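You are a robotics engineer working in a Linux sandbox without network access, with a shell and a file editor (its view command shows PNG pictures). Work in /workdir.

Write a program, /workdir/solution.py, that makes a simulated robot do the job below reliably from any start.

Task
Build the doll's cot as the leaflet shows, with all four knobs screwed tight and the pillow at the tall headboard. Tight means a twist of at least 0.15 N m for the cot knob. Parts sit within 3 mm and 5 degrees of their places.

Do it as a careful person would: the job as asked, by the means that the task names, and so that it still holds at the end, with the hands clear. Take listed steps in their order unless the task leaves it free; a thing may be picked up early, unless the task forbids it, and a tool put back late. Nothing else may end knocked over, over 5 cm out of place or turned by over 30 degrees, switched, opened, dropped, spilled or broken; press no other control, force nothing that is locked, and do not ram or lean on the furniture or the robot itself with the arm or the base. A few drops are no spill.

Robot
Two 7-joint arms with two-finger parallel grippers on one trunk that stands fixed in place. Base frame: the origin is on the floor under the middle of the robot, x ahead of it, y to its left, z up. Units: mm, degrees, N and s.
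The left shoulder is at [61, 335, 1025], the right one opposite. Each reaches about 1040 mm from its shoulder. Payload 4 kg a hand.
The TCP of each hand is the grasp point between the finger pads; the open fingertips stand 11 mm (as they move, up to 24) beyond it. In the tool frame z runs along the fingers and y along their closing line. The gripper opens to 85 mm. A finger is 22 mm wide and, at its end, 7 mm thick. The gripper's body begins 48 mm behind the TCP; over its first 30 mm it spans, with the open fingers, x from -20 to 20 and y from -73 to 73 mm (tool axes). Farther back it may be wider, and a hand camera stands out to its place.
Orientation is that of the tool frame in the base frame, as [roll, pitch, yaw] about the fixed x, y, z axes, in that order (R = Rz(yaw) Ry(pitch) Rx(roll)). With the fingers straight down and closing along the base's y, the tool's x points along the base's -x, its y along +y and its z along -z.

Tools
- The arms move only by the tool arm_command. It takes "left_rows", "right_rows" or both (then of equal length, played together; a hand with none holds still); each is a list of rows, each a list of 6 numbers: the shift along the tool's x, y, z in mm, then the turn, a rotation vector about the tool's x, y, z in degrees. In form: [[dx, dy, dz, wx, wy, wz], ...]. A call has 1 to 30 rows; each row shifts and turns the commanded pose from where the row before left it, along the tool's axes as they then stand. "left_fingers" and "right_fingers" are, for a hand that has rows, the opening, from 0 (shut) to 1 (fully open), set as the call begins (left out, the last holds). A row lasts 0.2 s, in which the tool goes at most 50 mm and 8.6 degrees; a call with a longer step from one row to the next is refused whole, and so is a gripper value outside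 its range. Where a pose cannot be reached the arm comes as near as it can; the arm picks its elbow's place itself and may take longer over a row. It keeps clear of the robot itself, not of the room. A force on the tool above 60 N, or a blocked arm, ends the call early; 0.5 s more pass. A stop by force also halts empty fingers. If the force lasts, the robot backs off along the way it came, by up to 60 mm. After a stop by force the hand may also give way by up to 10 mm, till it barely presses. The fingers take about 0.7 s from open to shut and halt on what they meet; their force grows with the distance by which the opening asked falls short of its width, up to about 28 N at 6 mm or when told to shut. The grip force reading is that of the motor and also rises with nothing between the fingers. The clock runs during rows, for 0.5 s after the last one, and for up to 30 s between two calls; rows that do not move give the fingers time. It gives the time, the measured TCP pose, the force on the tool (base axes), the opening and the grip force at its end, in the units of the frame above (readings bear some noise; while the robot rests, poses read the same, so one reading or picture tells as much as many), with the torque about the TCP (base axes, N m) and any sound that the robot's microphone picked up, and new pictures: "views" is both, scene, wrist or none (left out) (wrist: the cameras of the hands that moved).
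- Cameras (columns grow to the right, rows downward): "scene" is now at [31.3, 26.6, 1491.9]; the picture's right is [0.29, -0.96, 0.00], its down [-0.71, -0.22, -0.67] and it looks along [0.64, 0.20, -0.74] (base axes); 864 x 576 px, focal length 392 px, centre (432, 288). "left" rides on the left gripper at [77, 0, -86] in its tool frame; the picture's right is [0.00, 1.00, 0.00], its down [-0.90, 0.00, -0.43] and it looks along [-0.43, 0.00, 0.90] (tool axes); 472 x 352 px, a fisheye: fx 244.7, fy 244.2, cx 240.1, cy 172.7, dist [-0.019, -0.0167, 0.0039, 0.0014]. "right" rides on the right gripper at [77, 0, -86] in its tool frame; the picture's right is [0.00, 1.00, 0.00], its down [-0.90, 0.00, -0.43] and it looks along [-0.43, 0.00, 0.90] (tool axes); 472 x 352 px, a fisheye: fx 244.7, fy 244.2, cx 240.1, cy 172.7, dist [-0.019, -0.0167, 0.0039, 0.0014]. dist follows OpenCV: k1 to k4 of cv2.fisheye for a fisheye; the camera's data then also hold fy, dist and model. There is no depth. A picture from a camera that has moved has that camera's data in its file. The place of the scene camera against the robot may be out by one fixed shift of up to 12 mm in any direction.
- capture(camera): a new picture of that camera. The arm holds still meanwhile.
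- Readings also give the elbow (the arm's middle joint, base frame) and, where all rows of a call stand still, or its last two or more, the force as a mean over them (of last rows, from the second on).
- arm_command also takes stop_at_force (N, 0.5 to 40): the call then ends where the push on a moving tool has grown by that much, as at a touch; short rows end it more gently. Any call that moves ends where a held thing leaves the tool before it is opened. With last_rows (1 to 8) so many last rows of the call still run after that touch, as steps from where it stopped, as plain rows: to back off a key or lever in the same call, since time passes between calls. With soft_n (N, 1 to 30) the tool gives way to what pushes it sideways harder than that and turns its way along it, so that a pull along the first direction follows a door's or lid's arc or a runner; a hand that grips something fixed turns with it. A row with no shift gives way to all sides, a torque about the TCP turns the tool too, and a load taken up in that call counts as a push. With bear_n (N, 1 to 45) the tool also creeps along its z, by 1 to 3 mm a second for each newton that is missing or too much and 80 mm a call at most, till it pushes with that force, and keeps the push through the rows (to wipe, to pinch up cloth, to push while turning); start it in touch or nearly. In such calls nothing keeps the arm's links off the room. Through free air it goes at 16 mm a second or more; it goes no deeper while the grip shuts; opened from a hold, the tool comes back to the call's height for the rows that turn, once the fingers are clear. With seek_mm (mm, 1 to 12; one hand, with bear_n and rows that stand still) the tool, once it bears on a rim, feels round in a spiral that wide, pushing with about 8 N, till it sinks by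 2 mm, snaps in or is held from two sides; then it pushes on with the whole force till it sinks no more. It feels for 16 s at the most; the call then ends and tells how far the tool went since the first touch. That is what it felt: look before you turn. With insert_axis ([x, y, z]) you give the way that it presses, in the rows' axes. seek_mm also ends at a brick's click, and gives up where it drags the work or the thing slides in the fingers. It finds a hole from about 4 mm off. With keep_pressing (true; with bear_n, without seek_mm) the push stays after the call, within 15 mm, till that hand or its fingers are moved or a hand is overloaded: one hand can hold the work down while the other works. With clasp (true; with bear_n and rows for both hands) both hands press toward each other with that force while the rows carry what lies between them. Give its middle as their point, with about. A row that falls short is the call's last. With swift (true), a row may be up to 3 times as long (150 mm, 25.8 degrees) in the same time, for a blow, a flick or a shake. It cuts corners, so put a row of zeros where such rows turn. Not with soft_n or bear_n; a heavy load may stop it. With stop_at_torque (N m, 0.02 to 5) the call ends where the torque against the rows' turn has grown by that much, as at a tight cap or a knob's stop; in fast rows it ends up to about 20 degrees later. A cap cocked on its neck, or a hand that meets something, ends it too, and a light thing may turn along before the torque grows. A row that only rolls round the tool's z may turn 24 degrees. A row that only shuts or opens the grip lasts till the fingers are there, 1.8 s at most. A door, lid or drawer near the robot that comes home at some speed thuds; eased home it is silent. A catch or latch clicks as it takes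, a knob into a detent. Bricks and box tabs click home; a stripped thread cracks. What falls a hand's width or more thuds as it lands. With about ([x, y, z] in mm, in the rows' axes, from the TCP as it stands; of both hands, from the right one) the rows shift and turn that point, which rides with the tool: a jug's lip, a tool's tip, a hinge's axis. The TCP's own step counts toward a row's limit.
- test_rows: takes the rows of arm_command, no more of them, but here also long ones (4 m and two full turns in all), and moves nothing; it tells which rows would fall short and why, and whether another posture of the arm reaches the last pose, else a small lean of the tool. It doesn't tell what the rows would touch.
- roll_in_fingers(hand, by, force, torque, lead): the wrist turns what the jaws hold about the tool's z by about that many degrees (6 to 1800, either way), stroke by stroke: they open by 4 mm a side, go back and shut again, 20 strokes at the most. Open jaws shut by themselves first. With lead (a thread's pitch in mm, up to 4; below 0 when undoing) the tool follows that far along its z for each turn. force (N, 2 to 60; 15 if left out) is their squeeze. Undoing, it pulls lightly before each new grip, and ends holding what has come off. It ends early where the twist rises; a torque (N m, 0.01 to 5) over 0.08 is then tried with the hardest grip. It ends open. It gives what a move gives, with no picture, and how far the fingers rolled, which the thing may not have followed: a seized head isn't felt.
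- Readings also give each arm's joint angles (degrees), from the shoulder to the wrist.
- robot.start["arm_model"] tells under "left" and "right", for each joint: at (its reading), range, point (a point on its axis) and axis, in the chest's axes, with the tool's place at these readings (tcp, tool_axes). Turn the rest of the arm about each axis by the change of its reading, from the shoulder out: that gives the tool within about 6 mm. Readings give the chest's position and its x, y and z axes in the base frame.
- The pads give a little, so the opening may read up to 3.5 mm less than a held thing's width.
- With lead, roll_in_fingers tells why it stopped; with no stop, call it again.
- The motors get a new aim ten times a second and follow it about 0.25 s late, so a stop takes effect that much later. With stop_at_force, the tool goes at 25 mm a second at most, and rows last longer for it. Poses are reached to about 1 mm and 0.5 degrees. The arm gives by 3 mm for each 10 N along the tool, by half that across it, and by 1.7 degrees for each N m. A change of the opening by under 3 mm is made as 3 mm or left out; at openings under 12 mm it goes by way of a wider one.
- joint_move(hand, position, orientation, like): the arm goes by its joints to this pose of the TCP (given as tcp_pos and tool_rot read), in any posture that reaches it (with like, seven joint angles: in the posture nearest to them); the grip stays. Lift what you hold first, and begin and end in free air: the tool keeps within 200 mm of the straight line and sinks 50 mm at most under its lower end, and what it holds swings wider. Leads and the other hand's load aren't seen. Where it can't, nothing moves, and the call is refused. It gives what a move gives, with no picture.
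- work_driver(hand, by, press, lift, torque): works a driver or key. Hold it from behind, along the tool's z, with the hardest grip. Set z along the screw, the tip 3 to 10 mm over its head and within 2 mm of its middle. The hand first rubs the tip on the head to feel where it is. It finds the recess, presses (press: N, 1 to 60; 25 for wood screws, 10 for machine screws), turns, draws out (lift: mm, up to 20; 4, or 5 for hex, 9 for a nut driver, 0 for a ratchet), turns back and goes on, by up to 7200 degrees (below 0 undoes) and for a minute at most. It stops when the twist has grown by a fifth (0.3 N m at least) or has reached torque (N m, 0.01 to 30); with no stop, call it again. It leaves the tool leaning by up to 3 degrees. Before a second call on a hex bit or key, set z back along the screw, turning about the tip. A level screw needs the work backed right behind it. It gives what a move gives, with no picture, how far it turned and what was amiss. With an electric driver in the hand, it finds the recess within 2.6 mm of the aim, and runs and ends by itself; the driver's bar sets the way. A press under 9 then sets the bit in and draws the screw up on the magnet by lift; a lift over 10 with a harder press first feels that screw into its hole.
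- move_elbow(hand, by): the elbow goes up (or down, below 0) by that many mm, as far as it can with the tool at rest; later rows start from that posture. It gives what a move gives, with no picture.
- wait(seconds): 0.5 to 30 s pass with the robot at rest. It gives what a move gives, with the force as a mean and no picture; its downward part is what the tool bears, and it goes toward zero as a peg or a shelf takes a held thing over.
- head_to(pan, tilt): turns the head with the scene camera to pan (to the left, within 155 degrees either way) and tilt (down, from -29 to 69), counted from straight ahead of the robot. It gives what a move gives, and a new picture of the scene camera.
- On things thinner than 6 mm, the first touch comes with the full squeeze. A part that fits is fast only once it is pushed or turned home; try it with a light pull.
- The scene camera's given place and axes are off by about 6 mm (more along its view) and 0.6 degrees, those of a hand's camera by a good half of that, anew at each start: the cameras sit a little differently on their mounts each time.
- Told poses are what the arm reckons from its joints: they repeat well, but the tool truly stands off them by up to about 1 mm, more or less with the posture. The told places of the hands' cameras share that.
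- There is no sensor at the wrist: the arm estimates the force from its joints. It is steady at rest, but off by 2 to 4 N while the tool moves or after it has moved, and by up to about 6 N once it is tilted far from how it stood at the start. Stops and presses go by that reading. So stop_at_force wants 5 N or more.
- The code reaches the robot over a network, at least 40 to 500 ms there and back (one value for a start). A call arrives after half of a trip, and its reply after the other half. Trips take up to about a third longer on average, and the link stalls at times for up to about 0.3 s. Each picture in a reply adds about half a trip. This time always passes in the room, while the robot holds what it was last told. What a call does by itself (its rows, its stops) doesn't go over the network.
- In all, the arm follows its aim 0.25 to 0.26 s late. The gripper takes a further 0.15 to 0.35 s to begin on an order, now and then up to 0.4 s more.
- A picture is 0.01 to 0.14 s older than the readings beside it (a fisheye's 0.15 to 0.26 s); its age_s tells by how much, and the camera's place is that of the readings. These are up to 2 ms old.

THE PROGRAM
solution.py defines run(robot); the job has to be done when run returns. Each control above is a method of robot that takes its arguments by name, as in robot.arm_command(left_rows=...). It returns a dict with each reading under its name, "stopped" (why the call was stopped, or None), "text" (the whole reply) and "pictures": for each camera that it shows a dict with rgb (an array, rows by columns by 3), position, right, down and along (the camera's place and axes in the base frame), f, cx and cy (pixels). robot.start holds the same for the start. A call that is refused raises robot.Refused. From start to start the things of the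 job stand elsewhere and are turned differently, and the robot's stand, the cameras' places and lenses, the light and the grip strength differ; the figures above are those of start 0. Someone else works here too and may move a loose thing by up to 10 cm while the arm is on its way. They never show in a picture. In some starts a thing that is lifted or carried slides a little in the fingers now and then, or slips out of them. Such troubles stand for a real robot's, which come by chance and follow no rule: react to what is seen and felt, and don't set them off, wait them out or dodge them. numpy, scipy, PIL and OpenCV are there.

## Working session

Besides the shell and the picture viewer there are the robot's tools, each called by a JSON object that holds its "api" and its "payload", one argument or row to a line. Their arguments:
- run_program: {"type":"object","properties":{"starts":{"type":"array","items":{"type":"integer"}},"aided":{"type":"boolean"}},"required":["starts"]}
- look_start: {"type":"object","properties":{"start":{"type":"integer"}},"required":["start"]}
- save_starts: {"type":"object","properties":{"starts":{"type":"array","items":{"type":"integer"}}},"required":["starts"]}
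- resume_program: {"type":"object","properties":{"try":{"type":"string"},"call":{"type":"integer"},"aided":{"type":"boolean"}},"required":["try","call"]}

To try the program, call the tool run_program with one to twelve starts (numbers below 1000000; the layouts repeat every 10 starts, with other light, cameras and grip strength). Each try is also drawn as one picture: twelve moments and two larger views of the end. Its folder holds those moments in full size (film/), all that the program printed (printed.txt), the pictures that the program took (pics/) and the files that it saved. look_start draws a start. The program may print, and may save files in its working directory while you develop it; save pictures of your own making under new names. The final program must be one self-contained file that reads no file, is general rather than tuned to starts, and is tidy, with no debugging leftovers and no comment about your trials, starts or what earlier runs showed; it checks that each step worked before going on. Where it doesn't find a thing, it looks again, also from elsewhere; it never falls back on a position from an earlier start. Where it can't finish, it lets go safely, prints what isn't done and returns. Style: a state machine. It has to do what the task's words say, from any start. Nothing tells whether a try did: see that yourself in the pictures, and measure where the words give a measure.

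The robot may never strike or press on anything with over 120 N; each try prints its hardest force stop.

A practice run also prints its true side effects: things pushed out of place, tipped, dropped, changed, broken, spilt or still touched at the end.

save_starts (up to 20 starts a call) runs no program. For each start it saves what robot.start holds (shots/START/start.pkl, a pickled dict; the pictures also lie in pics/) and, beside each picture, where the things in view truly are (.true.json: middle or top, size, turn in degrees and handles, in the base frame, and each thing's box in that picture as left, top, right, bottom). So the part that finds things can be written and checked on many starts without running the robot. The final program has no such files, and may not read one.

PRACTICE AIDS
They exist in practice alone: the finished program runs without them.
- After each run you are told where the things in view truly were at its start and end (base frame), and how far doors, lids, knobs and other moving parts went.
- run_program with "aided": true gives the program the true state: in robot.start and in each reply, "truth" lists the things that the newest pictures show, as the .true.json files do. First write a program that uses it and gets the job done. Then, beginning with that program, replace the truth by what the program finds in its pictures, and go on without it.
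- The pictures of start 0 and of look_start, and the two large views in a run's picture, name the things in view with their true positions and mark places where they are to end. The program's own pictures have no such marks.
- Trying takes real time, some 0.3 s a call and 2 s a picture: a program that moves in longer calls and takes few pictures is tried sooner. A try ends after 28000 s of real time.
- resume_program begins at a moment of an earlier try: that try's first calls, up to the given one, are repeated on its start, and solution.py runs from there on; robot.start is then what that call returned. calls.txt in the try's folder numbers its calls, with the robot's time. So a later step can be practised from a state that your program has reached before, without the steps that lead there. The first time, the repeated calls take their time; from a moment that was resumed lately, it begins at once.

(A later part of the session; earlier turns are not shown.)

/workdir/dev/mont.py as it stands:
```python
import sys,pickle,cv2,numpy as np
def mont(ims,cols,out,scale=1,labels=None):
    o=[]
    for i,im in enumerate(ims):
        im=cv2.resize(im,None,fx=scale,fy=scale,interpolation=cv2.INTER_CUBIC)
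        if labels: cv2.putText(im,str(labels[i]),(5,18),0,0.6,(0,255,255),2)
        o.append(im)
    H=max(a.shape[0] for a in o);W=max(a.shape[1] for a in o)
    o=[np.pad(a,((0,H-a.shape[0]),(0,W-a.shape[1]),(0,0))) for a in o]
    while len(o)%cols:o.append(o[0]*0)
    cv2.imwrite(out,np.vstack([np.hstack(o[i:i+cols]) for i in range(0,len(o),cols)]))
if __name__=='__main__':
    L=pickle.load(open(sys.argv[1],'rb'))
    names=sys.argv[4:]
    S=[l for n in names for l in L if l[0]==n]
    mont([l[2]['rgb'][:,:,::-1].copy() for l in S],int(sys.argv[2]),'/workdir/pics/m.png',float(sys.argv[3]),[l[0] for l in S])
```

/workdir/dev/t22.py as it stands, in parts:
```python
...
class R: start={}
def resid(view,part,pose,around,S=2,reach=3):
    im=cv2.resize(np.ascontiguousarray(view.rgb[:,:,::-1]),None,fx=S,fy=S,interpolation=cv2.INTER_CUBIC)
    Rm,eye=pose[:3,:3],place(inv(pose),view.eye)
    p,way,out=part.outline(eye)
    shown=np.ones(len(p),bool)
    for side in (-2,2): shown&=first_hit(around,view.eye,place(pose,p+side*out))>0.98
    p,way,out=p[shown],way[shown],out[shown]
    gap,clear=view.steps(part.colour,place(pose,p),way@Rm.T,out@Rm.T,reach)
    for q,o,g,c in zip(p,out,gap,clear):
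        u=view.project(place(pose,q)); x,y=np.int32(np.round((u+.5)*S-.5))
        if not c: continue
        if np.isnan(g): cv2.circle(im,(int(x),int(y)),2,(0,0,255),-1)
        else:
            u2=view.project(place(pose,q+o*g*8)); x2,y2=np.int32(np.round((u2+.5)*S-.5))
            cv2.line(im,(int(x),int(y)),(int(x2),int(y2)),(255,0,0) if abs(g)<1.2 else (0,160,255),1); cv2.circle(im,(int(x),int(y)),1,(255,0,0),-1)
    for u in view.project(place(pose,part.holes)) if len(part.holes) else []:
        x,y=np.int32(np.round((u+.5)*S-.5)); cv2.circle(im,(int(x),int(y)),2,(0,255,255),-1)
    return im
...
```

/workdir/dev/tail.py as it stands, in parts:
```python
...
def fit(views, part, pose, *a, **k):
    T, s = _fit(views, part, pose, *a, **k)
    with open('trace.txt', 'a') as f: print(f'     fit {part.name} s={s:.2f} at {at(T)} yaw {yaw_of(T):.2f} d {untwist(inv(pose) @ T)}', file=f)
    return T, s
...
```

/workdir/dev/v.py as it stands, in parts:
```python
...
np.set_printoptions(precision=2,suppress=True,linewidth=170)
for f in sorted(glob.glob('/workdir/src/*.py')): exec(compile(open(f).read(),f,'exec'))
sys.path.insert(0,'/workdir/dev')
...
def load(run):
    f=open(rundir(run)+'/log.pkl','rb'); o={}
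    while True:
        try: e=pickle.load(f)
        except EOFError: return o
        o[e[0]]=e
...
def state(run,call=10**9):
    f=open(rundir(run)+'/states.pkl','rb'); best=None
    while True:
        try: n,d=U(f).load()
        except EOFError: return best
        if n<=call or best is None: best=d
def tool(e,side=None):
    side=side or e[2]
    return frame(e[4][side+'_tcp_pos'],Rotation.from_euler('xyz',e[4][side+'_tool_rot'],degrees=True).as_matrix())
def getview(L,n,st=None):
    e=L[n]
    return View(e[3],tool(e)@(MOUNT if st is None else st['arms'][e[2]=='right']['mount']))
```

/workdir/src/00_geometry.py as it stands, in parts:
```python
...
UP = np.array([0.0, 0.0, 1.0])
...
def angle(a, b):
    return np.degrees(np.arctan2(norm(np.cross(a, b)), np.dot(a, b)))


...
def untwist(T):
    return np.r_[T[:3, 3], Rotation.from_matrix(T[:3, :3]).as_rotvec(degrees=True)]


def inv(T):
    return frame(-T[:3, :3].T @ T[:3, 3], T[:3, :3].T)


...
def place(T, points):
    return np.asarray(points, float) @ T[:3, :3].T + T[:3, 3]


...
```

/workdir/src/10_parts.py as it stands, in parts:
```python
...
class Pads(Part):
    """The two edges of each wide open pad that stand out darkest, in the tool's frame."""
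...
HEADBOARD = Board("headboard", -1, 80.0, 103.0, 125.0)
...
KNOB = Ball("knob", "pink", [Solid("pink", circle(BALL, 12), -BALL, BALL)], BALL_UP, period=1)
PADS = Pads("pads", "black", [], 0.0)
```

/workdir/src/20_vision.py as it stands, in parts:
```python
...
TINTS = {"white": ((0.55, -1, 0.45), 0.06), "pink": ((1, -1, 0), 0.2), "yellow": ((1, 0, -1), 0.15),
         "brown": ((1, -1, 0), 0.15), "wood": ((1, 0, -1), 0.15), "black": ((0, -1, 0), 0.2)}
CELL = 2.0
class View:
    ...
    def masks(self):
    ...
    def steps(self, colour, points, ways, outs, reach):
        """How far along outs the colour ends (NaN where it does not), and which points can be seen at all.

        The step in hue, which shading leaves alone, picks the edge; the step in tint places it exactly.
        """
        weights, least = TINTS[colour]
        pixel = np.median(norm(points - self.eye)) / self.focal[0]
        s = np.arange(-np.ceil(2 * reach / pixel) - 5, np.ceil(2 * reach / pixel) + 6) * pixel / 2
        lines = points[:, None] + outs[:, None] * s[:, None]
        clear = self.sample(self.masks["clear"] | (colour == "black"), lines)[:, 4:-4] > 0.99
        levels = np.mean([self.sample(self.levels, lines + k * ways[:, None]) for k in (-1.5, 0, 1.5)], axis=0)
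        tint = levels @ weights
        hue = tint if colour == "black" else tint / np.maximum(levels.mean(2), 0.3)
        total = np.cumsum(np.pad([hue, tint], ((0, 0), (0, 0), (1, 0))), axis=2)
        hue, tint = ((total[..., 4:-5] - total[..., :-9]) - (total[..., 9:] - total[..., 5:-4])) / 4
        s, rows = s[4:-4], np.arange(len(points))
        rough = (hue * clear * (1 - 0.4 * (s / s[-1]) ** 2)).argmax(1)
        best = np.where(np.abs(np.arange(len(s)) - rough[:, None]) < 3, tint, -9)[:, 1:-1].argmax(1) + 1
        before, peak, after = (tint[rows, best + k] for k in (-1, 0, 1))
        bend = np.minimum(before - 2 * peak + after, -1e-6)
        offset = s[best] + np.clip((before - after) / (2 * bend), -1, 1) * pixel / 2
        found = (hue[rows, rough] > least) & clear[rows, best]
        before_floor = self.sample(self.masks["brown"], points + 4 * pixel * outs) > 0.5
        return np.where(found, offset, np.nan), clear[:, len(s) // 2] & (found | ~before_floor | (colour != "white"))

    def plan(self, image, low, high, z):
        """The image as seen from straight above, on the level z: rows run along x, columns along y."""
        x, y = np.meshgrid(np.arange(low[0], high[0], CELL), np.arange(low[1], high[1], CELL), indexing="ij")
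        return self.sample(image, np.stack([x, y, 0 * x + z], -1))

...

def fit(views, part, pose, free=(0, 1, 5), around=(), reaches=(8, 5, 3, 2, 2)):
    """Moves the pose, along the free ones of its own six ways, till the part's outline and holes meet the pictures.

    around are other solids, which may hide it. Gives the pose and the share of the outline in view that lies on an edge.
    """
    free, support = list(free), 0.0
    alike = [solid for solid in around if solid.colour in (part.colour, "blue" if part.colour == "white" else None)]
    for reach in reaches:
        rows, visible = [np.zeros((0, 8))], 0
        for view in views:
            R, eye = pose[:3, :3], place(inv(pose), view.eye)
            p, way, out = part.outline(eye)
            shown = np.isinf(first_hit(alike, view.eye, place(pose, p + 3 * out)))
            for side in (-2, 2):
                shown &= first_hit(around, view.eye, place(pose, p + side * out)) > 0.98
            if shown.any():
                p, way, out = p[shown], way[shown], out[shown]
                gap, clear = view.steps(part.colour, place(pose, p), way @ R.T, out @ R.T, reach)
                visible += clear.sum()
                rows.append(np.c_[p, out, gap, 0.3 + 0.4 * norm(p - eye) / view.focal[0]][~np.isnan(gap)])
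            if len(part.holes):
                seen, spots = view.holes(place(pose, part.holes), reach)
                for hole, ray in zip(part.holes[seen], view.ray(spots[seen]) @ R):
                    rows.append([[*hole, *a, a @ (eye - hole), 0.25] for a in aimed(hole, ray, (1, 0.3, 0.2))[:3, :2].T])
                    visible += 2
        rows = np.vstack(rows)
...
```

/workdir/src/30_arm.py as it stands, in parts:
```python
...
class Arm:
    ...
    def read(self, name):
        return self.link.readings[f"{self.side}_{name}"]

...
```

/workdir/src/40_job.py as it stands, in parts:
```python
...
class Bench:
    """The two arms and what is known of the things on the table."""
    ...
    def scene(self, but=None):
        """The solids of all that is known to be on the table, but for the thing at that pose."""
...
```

```bash
cd /workdir && for s in 1 3 20 22 23 26 27 29; do echo $s $(grep -E "view<hand_over" runs/024_start$s/trace.txt | cut -d' ' -f1); grep -E "## headboard in hand" runs/024_start$s/trace.txt | head -4; done; cd dev; cat > t27.py <<'E'
from v import *
exec(open('/workdir/dev/t22.py').read().split("class R")[1].join(["class R",""]).split("ims=[]")[0])
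ims=[]
for s in (1,3,20,22,23,26,27,29):
    run=f'024_start{s}'; L=load(run); seen=set()
    for n,e in L.items():
        if not e[1].startswith('view<hand_over'): continue
        st=state(run,n); a=st['arms'][e[2]=='right']
        if not a['load'] or a['load'] in seen: continue
        seen.add(a['load'])
        job=Bench(R()); job.__dict__.update({k:v for k,v in st.items() if k!='arms'})
        v=getview(L,n,st); T0=tool(e)@a['held']
        T,sup=fit([v],a['load'],T0,(1,2,3),job.scene(),reaches=(14,8,5,3,2,2))
        tr=[t for t in e[5] if a['load'].name[:4] in t['name']][0]
        mid=56.5 if a['load'] is HEADBOARD else 48
        print(s,n,a['load'].name,untwist(inv(T0)@T),round(sup,2),place(T,[0,mid,0])-tr['centre'],round(angle(T[:3,1],UP)-tr['tilt'],1))
        if a['load'] is HEADBOARD: ims.append(cv2.resize(resid(v,a['load'],T,job.scene())[:480,300:],None,fx=.8,fy=.8))
cv2.imwrite('/workdir/pics/m.png',np.vstack([np.hstack(ims[i:i+4]) for i in range(0,len(ims),4)]))
E
python t27.py
```

```text
1 67 76 143 150
  ## headboard in hand [ 0.39  0.07 -2.31  0.4  -0.61  0.05] 0.51
  ## headboard in hand [-1.14  0.36  0.    0.    0.   -0.23] 0.76
  ## headboard in hand [-0.26 -0.   -0.21  0.    0.   -0.  ] 0.72
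3 109 117 165 176 187 198
  ## headboard in hand [ -0.47   1.61  14.13  -1.53 -11.67   1.11] 0.36
  ## headboard in hand [ -0.04   2.06  16.6   -0.13 -13.73   1.47] 0.38
  ## headboard in hand [ -0.09   2.17  17.47  -0.65 -14.36   1.4 ] 0.4
  ## headboard in hand [ -0.07   2.18  16.86  -0.4  -14.35   1.41] 0.39
20 66 72 148 154
  ## headboard in hand [ 0.26 -0.68 -2.74  2.23 -0.9  -0.11] 0.42
  ## headboard in hand [-0.63  1.73  0.   -0.    0.   -0.54] 0.79
  ## headboard in hand [ 0.57  0.   -1.38  0.    0.    0.  ] 0.53
  ## headboard in hand [ 0.18  0.    0.02  0.   -0.   -0.  ] 0.52
22 115 123 172 178
  ## headboard in hand [ 0.24 -0.06 -0.28 -2.97 -0.28 -0.17] 0.41
  ## headboard in hand [ 0.55 -0.87  0.    0.   -0.    0.09] 0.71
  ## headboard in hand [-0.05  0.    0.09  0.    0.   -0.  ] 0.76
  ## headboard in hand [-0.03  0.   -0.08  0.   -0.    0.  ] 0.74
23 86 93 146 164
  ## headboard in hand [ -0.99   0.94  13.86  -0.37 -11.84   0.55] 0.35
  ## headboard in hand [ -0.93   1.24  13.84  -0.32 -12.15   0.3 ] 0.35
26 106 114 170 178
  ## headboard in hand [ 0.44 -0.98 -3.03  0.91 -1.16  0.38] 0.44
  ## headboard in hand [-1.1   0.53 -0.    0.    0.   -0.68] 0.75
  ## headboard in hand [0.63 0.   0.03 0.   0.   0.  ] 0.71
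  ## headboard in hand [-0.17 -0.    0.09  0.    0.    0.  ] 0.75
27 82 88 139 147
  ## headboard in hand [-0.32 -0.8  -3.24  0.34  1.53 -0.72] 0.48
  ## headboard in hand [-0.52 -0.02  0.    0.   -0.    0.59] 0.72
  ## headboard in hand [ 0.9   0.   -2.54  0.    0.    0.  ] 0.44
  ## headboard in hand [ 0.13  0.   -0.77  0.   -0.   -0.  ] 0.42
29 77 84 135 141
  ## headboard in hand [ 0.2  -0.49 -1.7   0.44 -0.45 -0.11] 0.48
  ## headboard in hand [-0.54 -0.37  0.    0.    0.    0.04] 0.76
  ## headboard in hand [ 1.56  0.   -2.2   0.   -0.    0.  ] 0.45
  ## headboard in hand [ 0.08  0.   -0.89  0.    0.   -0.  ] 0.41
1 67 footboard [-0.    0.07 -1.15  0.23  0.   -0.  ] 0.74 [-0.1   0.9  -0.73] -0.5
1 143 headboard [ 0.    0.28 -1.18 -0.27 -0.   -0.  ] 0.48 [ 0.38 -1.11 -0.22] 0.6Traceback (most recent call last):
  File "/workdir/dev/t27.py", line 14, in <module>
    tr=[t for t in e[5] if a['load'].name[:4] in t['name']][0]
       ~~~~~~~~~~~~~~~~~~~~~~~~~~~~~~~~~~~~~~~~~~~~~~~~~~~~^^^
IndexError: list index out of range
```

View /workdir/pics/m.png

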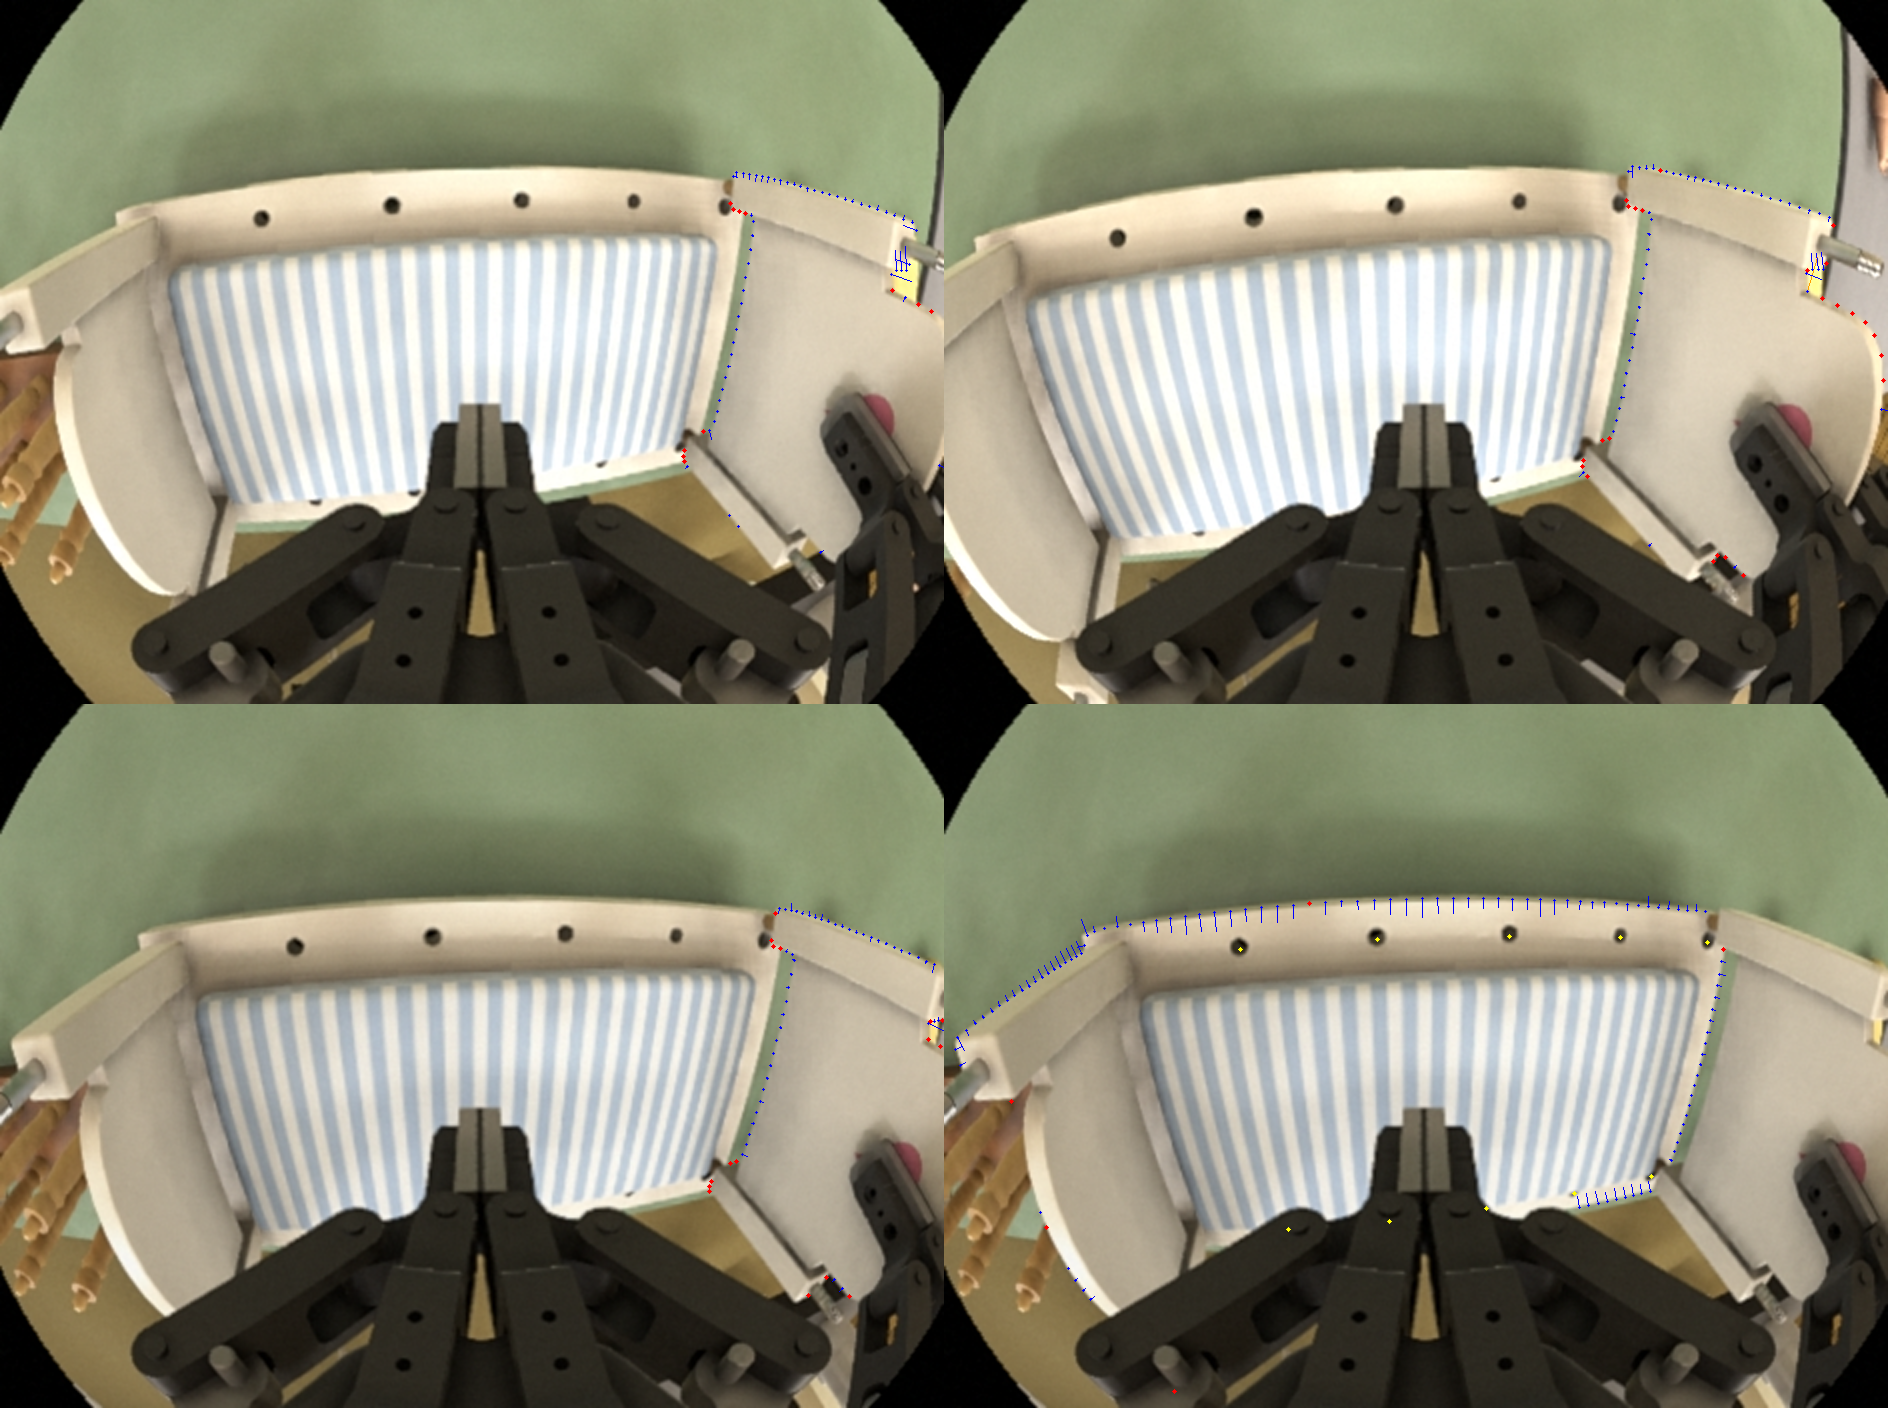

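```bash
cd /workdir/dev && sed -i "s/if a\['load'\].name\[:4\] in t\['name'\]\]\[0\]/if a['load'].name[:4] in t['name']]; tr=tr[0] if tr else dict(centre=np.nan,tilt=np.nan)/" t27.py && python t27.py
```

```text
1 67 footboard [-0.    0.07 -1.15  0.23  0.   -0.  ] 0.74 [-0.1   0.9  -0.73] -0.5
1 143 headboard [ 0.    0.28 -1.18 -0.27 -0.   -0.  ] 0.48 [ 0.38 -1.11 -0.22] 0.6
3 109 footboard [-0.    0.27 -6.59  4.04 -0.    0.  ] 0.49 [nan nan nan] nan
3 165 headboard [-0.    0.18 -0.52 -0.69 -0.    0.  ] 0.39 [nan nan nan] nan
20 66 footboard [ 0.    0.24 -0.8   0.14  0.   -0.  ] 0.64 [-0.33  0.34  0.61] -0.5
20 148 headboard [ 0.    0.2  -0.92  0.74  0.   -0.  ] 0.42 [ 0.36 -0.81 -0.13] -0.5
22 115 footboard [-0.    0.37 -0.29 -0.57 -0.   -0.  ] 0.65 [0.59 0.01 0.02] 1.0
22 172 headboard [ 0.   -0.09 -0.77 -2.56 -0.    0.  ] 0.4 [ 0.92 -0.48 -0.32] 0.2
23 86 footboard [ 0.    0.33 -7.27  5.55 -0.    0.  ] 0.5 [ 0.41  1.51 -1.66] -5.9
23 146 headboard [-0.    0.14 -0.58 -0.07 -0.   -0.  ] 0.36 [ 0.26 -0.5   0.41] -0.3
26 106 footboard [ 0.    0.33 -0.88 -0.15  0.    0.  ] 0.65 [0.41 1.02 0.1 ] 0.6
26 170 headboard [ 0.   -0.19 -1.26  0.11 -0.    0.  ] 0.43 [0.78 0.04 0.14] -0.2
27 82 footboard [ 0.   -0.33 -0.84  0.16  0.   -0.  ] 0.68 [0.61 0.55 0.1 ] -0.2
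27 139 headboard [-0.    0.08 -1.24 -0.16 -0.   -0.  ] 0.47 [ 0.39  0.48 -0.86] -0.1
29 77 footboard [ 0.    0.05 -1.1  -0.19  0.    0.  ] 0.64 [-0.26  1.16 -0.45] -0.1
29 135 headboard [ 0.   -0.49 -0.95  0.06 -0.    0.  ] 0.44 [ 1.06 -0.72 -0.49] 0.3
```

View /workdir/pics/m.png

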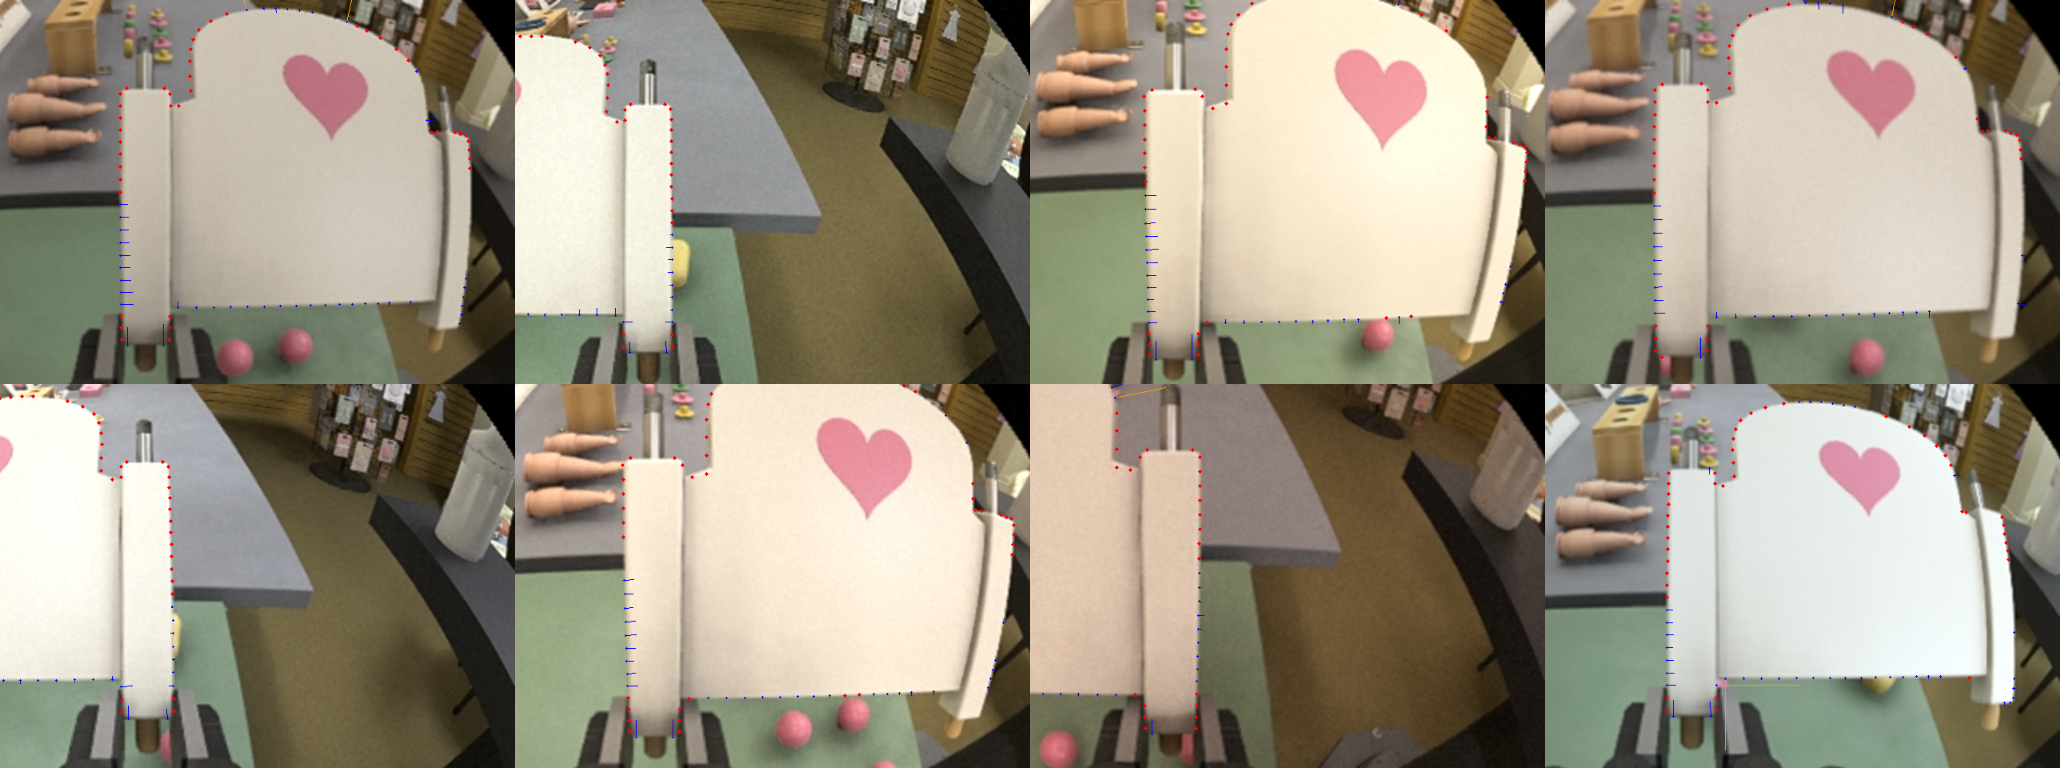

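```bash
cd /workdir && python - <<'E'
import re
def sub(f,a,b,n=1):
    s=open(f).read(); assert s.count(a)>=1,(f,a); open(f,'w').write(s.replace(a,b) if n==0 else s.replace(a,b,n))
f='src/20_vision.py'
sub(f,'"black": ((0, -1, 0), 0.2)}','"dark": ((0, -1, 0), 0.2), "light": ((0, 1, 0), 0.2)}')
sub(f,'(colour == "black"), lines','(colour == "dark"), lines')
sub(f,'hue = tint if colour == "black" else','hue = tint if colour in ("dark", "light") else')
sub(f,'reaches=(8, 5, 3, 2, 2)):\n    """Moves','reaches=(8, 5, 3, 2, 2), cue=None):\n    """Moves')
sub(f,'view.steps(part.colour, place(pose, p)','view.steps(cue or part.colour, place(pose, p)')
sub('src/10_parts.py','Pads("pads", "black"','Pads("pads", "dark"')
E
cat > dev/ed.py <<'E'
def sub(f,a,b):
    f='/workdir/src/'+{'g':'00_geometry','p':'10_parts','v':'20_vision','a':'30_arm','j':'40_job','s':'50_states'}[f]+'.py'
    s=open(f).read(); assert s.count(a)==1,(f,s.count(a),a); open(f,'w').write(s.replace(a,b))
def between(f,a,b,new):
    f='/workdir/src/'+{'g':'00_geometry','p':'10_parts','v':'20_vision','a':'30_arm','j':'40_job','s':'50_states'}[f]+'.py'
    s=open(f).read(); assert s.count(a)==1,(f,s.count(a),a); i=s.index(a); j=s.index(b,i+1) if b else len(s); open(f,'w').write(s[:i]+new+s[j:])
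E
cd dev; sed -i 's/reaches=(14,8,5,3,2,2))/reaches=(14,8,5,3,2,2),cue="light")/' t27.py; sed -i 's/def resid(view,part,pose,around,S=2,reach=3)/def resid(view,part,pose,around,S=2,reach=3,cue=None)/; s/view.steps(part.colour/view.steps(cue or part.colour/' t22.py; sed -i 's/T,job.scene())\[:480/T,job.scene(),cue="light")[:480/' t27.py; python t27.py
```

```text
1 67 footboard [ 0.    0.18 -0.56 -0.31  0.   -0.  ] 0.95 [-0.1   0.89 -0.55] 0.0
1 143 headboard [-0.    0.22 -1.43 -0.09 -0.   -0.  ] 0.9 [ 0.38 -1.11 -0.32] 0.4
3 109 footboard [-0.    0.34 -1.02 -0.4   0.   -0.  ] 0.88 [nan nan nan] nan
3 165 headboard [-0.    0.2  -0.86  0.04  0.   -0.  ] 0.88 [nan nan nan] nan
20 66 footboard [-0.    0.37 -0.92 -0.27 -0.   -0.  ] 0.8 [-0.33  0.75  0.34] -0.1
20 148 headboard [ 0.   -0.14 -0.86  0.28  0.    0.  ] 0.85 [ 0.37 -0.9  -0.63] -0.1
22 115 footboard [-0.    0.44 -0.51 -0.2  -0.   -0.  ] 0.83 [0.59 0.   0.14] 0.6
22 172 headboard [ 0.   -0.28 -0.84 -2.73 -0.   -0.  ] 0.9 [ 0.92 -0.51 -0.63] 0.3
23 86 footboard [-0.    0.28 -0.4  -0.36  0.   -0.  ] 0.94 [ 0.41  0.38 -0.08] -0.0
23 146 headboard [ 0.    0.26 -0.63 -0.06 -0.   -0.  ] 0.82 [ 0.26 -0.61  0.46] -0.3
26 106 footboard [ 0.    0.36 -0.68 -0.05  0.   -0.  ] 0.94 [0.41 0.86 0.34] 0.5
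26 170 headboard [-0.   -0.37 -1.48  0.24 -0.    0.  ] 0.88 [ 0.78  0.08 -0.06] -0.3
27 82 footboard [ 0.   -0.34 -0.57  0.21  0.    0.  ] 0.91 [0.61 0.35 0.32] -0.2
27 139 headboard [ 0.   -0.   -1.48  0.    0.    0.  ] 0.89 [ 0.39  0.47 -0.97] -0.3
29 77 footboard [-0.    0.26 -0.9  -0.38  0.    0.  ] 0.91 [-0.26  1.3  -0.29] 0.1
29 135 headboard [ 0.   -0.45 -0.99  0.05 -0.    0.  ] 0.97 [ 1.06 -0.79 -0.51] 0.4
```

```bash
cd /workdir/dev && cat > t28.py <<'E'
from v import *
class R: start={}
ims=[]
for s in (21,24,25,28,20,26):
    run=f'024_start{s}'; L=load(run)
    ns=[n for n,e in L.items() if e[1].startswith('view<look<ferry')]
    print(s,ns)
    n=ns[1]; st=state(run,n); v=getview(L,n,st)
    bare=v.plan(v.masks['table']&v.masks['clear'],(440,520),(800,1060),740)
    rgb=v.plan(v.rgb,(440,520),(800,1060),740).astype(np.uint8)[:,:,::-1]
    ims.append(np.hstack([rgb[::-1,::-1],np.repeat(np.uint8(bare*255)[::-1,::-1,None],3,2)]))
cv2.imwrite('/workdir/pics/m.png',cv2.resize(np.vstack([np.hstack(ims[i:i+2]) for i in range(0,len(ims),2)]),None,fx=1.5,fy=1.5))
E
python t28.py
```

```text
21 [25, 43, 52, 61, 70]
24 [25, 42, 51, 60, 69]
25 [25, 40, 49, 58, 67]
28 [25, 41, 50, 59, 68]
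20 [25, 42]
26 [25, 43, 64, 80]
```

View /workdir/pics/m.png

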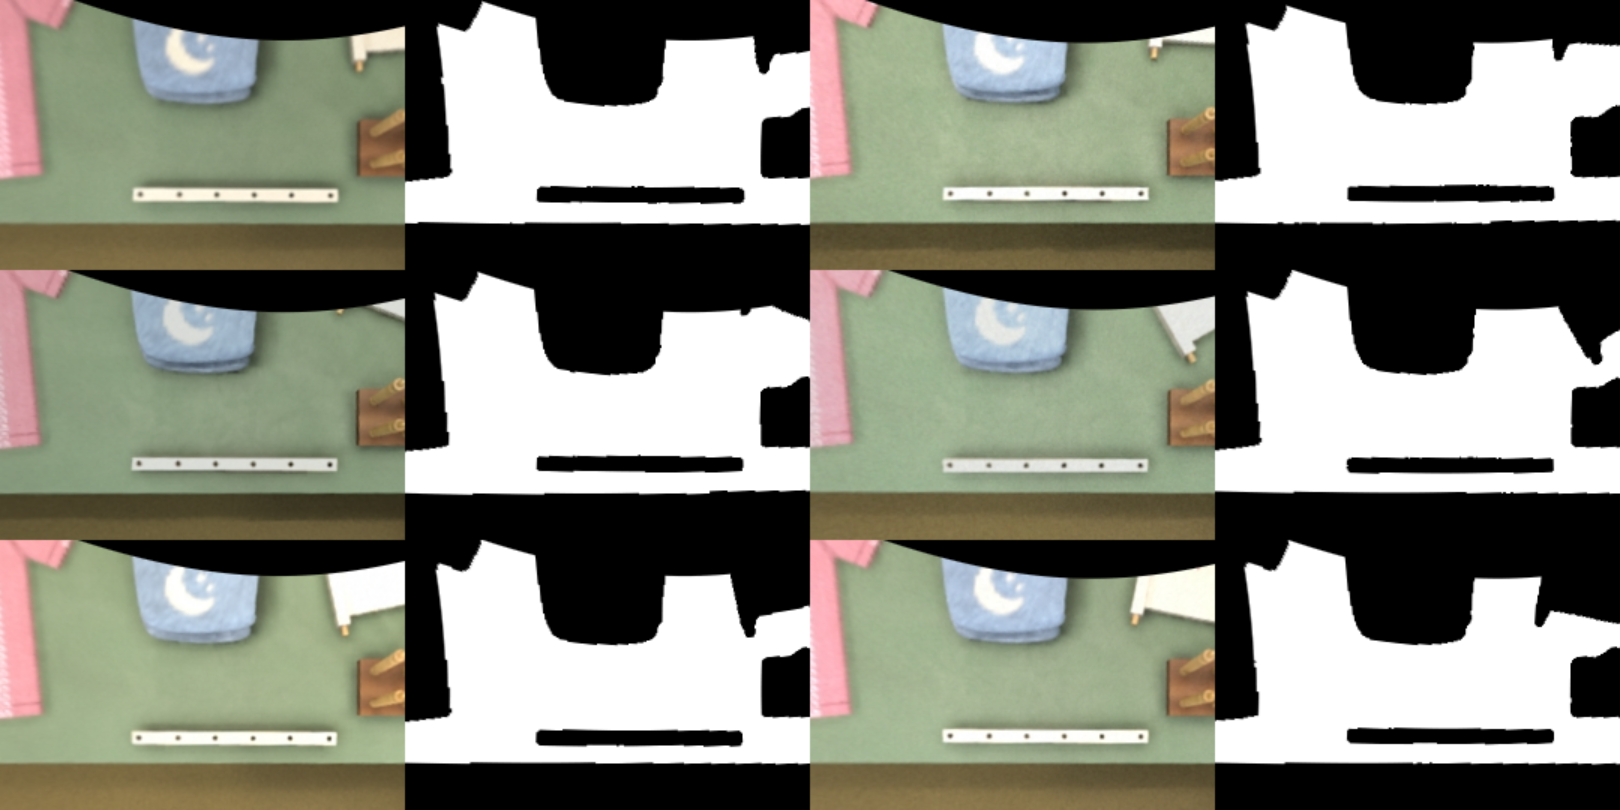

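```bash
cd /workdir && for s in 1 22 26; do echo == $s; grep -E "## (rail|== set_rail|TROUBLE)" runs/024_start$s/trace.txt | awk '/set_rail/{c=1} c' | cut -c1-110 | head -70; done
```

```text
== 1
  ## == set_rail
  ## rail in hand [ 0.32 -0.04 -0.69 -0.    0.02 -0.17] 0.86
  ## rail in hand [ 0.11  0.07 -0.12 -0.   -1.39 -0.07] 0.82
  ## rail ends [14.68 20.1 ]
  ## rail in hand [-0.07 -0.04  0.13 -0.    0.06 -0.01] 0.85
  ## rail in hand [ 0.04  0.02 -0.05 -0.   -0.13  0.01] 0.86
  ## rail ends [13.88 14.05]
  ## rail in hand [ 0.01  0.   -0.01 -0.    0.01 -0.01] 0.82
  ## rail ends [13.19 13.72]
  ## rail in hand [ 0.01  0.09  0.1   0.   -0.01  0.05] 0.84
  ## rail ends [-1.22 -0.66]
  ## == set_rail
  ## rail in hand [ 0.54 -0.07 -0.72 -0.    0.01 -0.07] 0.81
  ## rail in hand [ 0.01  0.   -0.04 -0.   -0.03 -0.01] 0.81
  ## rail ends [-0.9  -0.81]
== 22
  ## == set_rail
  ## rail in hand [ 0.54 -0.06 -0.45 -0.    0.04 -0.23] 0.8
  ## rail in hand [ 0.1   0.05 -0.12 -0.    0.02 -0.08] 0.77
  ## rail ends [-0.74 -0.59]
  ## == set_rail
  ## rail in hand [-1.53  0.13  1.9  -0.    0.97 -0.32] 0.77
  ## rail in hand [ 1.87 -0.21 -2.04 -0.   -0.38  0.09] 0.85
  ## rail ends [22.01 22.06]
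  ## rail in hand [-2.04  0.26  2.47 -0.    1.11 -0.2 ] 0.74
  ## rail in hand [ 0.21 -0.04 -0.23  0.    2.08 -0.04] 0.81
  ## rail ends [25.2 15.9]
  ## rail in hand [ 3.72 -0.37 -3.57 -0.   -1.    0.15] 0.67
  ## rail in hand [-1.39  0.14  1.36  0.    0.27 -0.05] 0.77
  ## rail ends [22.37 22.16]
  ## rail in hand [ 1.94 -0.18 -1.85  0.   -0.48  0.08] 0.67
  ## rail in hand [-1.98  0.18  2.    0.    0.12 -0.1 ] 0.82
  ## rail ends [14.97 14.6 ]
  ## rail in hand [ 0.04 -0.   -0.06 -0.   -0.11 -0.  ] 0.8
  ## rail ends [14.67 14.77]
  ## rail in hand [-0.06  0.01  0.08 -0.    0.09  0.  ] 0.81
  ## rail ends [15.06 14.34]
  ## rail in hand [-2.74  0.24  2.55  0.    0.64 -0.1 ] 0.68
  ## rail in hand [ 0.41 -0.03 -0.2   0.    0.26  0.09] 0.74
  ## rail ends [25.33 23.74]
  ## rail in hand [ 4.39 -0.39 -4.06  0.   -1.18  0.17] 0.68
  ## rail in hand [-1.94  0.19  1.82 -0.    0.26 -0.11] 0.79
  ## rail ends [22.44 21.8 ]
  ## TROUBLE set_rail the rail does not go onto its studs
  ## == set_rail
  ## rail in hand [-2.47  0.2   1.38  0.    0.67 -0.11] 0.71
  ## rail in hand [-0.52  0.08  0.68  0.    0.53  0.01] 0.73
  ## rail ends [26.71 23.06]
  ## rail in hand [ 5.09 -0.45 -4.75  0.   -1.33  0.22] 0.67
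  ## rail in hand [-1.93  0.17  1.78  0.    0.15 -0.13] 0.79
  ## rail ends [22.37 22.05]
  ## rail in hand [-2.92  0.27  2.84 -0.    0.8  -0.16] 0.7
  ## rail in hand [ 2.81 -0.24 -2.54 -0.   -0.27  0.18] 0.75
  ## rail ends [14.57 15.4 ]
  ## rail in hand [-0.05  0.01  0.13  0.    0.4   0.01] 0.76
  ## rail ends [14.85 13.99]
  ## rail in hand [ 0.09 -0.    0.01 -0.    0.53 -0.08] 0.78
  ## rail ends [ 0.44 -0.56]
  ## TROUBLE bring_near the hand met the footboard
  ## TROUBLE bring_near the hand met the footboard
  ## TROUBLE bring_near the hand met the footboard
  ## TROUBLE bring_near the hand met the footboard
== 26
  ## == set_rail
  ## rail in hand [ 0.58 -0.06 -1.01 -0.    0.05 -0.06] 0.87
  ## rail in hand [ 0.05  0.02 -0.05 -0.   -0.09 -0.01] 0.84
  ## rail ends [-0.74 -0.97]
  ## == set_rail
  ## rail in hand [ 0.79 -0.06 -0.66  0.    0.11  0.01] 0.84
  ## rail in hand [ 0.22 -0.07 -0.01 -0.    2.62 -0.04] 0.82
  ## rail ends [13.92  0.14]
  ## rail in hand [ 0.02  0.01 -0.05  0.    0.03  0.02] 0.83
  ## rail ends [13.82  0.34]
  ## rail in hand [-0.04  0.01  0.09  0.    0.17 -0.01] 0.85
  ## rail ends [13.87  0.08]
  ## rail in hand [-2.58  0.28  3.05 -0.    1.3  -0.15] 0.82
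  ## rail in hand [-0.97  0.08  1.27 -0.    1.76  0.05] 0.83
  ## rail ends [29.59 21.91]
  ## rail in hand [ 2.96 -0.26 -3.23  0.   -1.37  0.17] 0.77
  ## rail in hand [ 0.79 -0.07 -0.84 -0.   -0.32  0.  ] 0.83
  ## rail ends [13.82 13.76]
  ## rail in hand [ 0.02  0.   -0.02 -0.   -0.01 -0.01] 0.83
  ## rail ends [13.67 13.66]
  ## rail in hand [ 0.   -0.    0.41 -0.    3.33 -0.  ] 0.85
  ## rail ends [14.28 -0.33]
  ## rail in hand [ 1.79 -0.08 -1.69  0.   -0.6   0.1 ] 0.71
  ## rail in hand [-1.79  0.11  2.05  0.    0.83 -0.16] 0.85
  ## rail ends [-0.07 -1.18]
```

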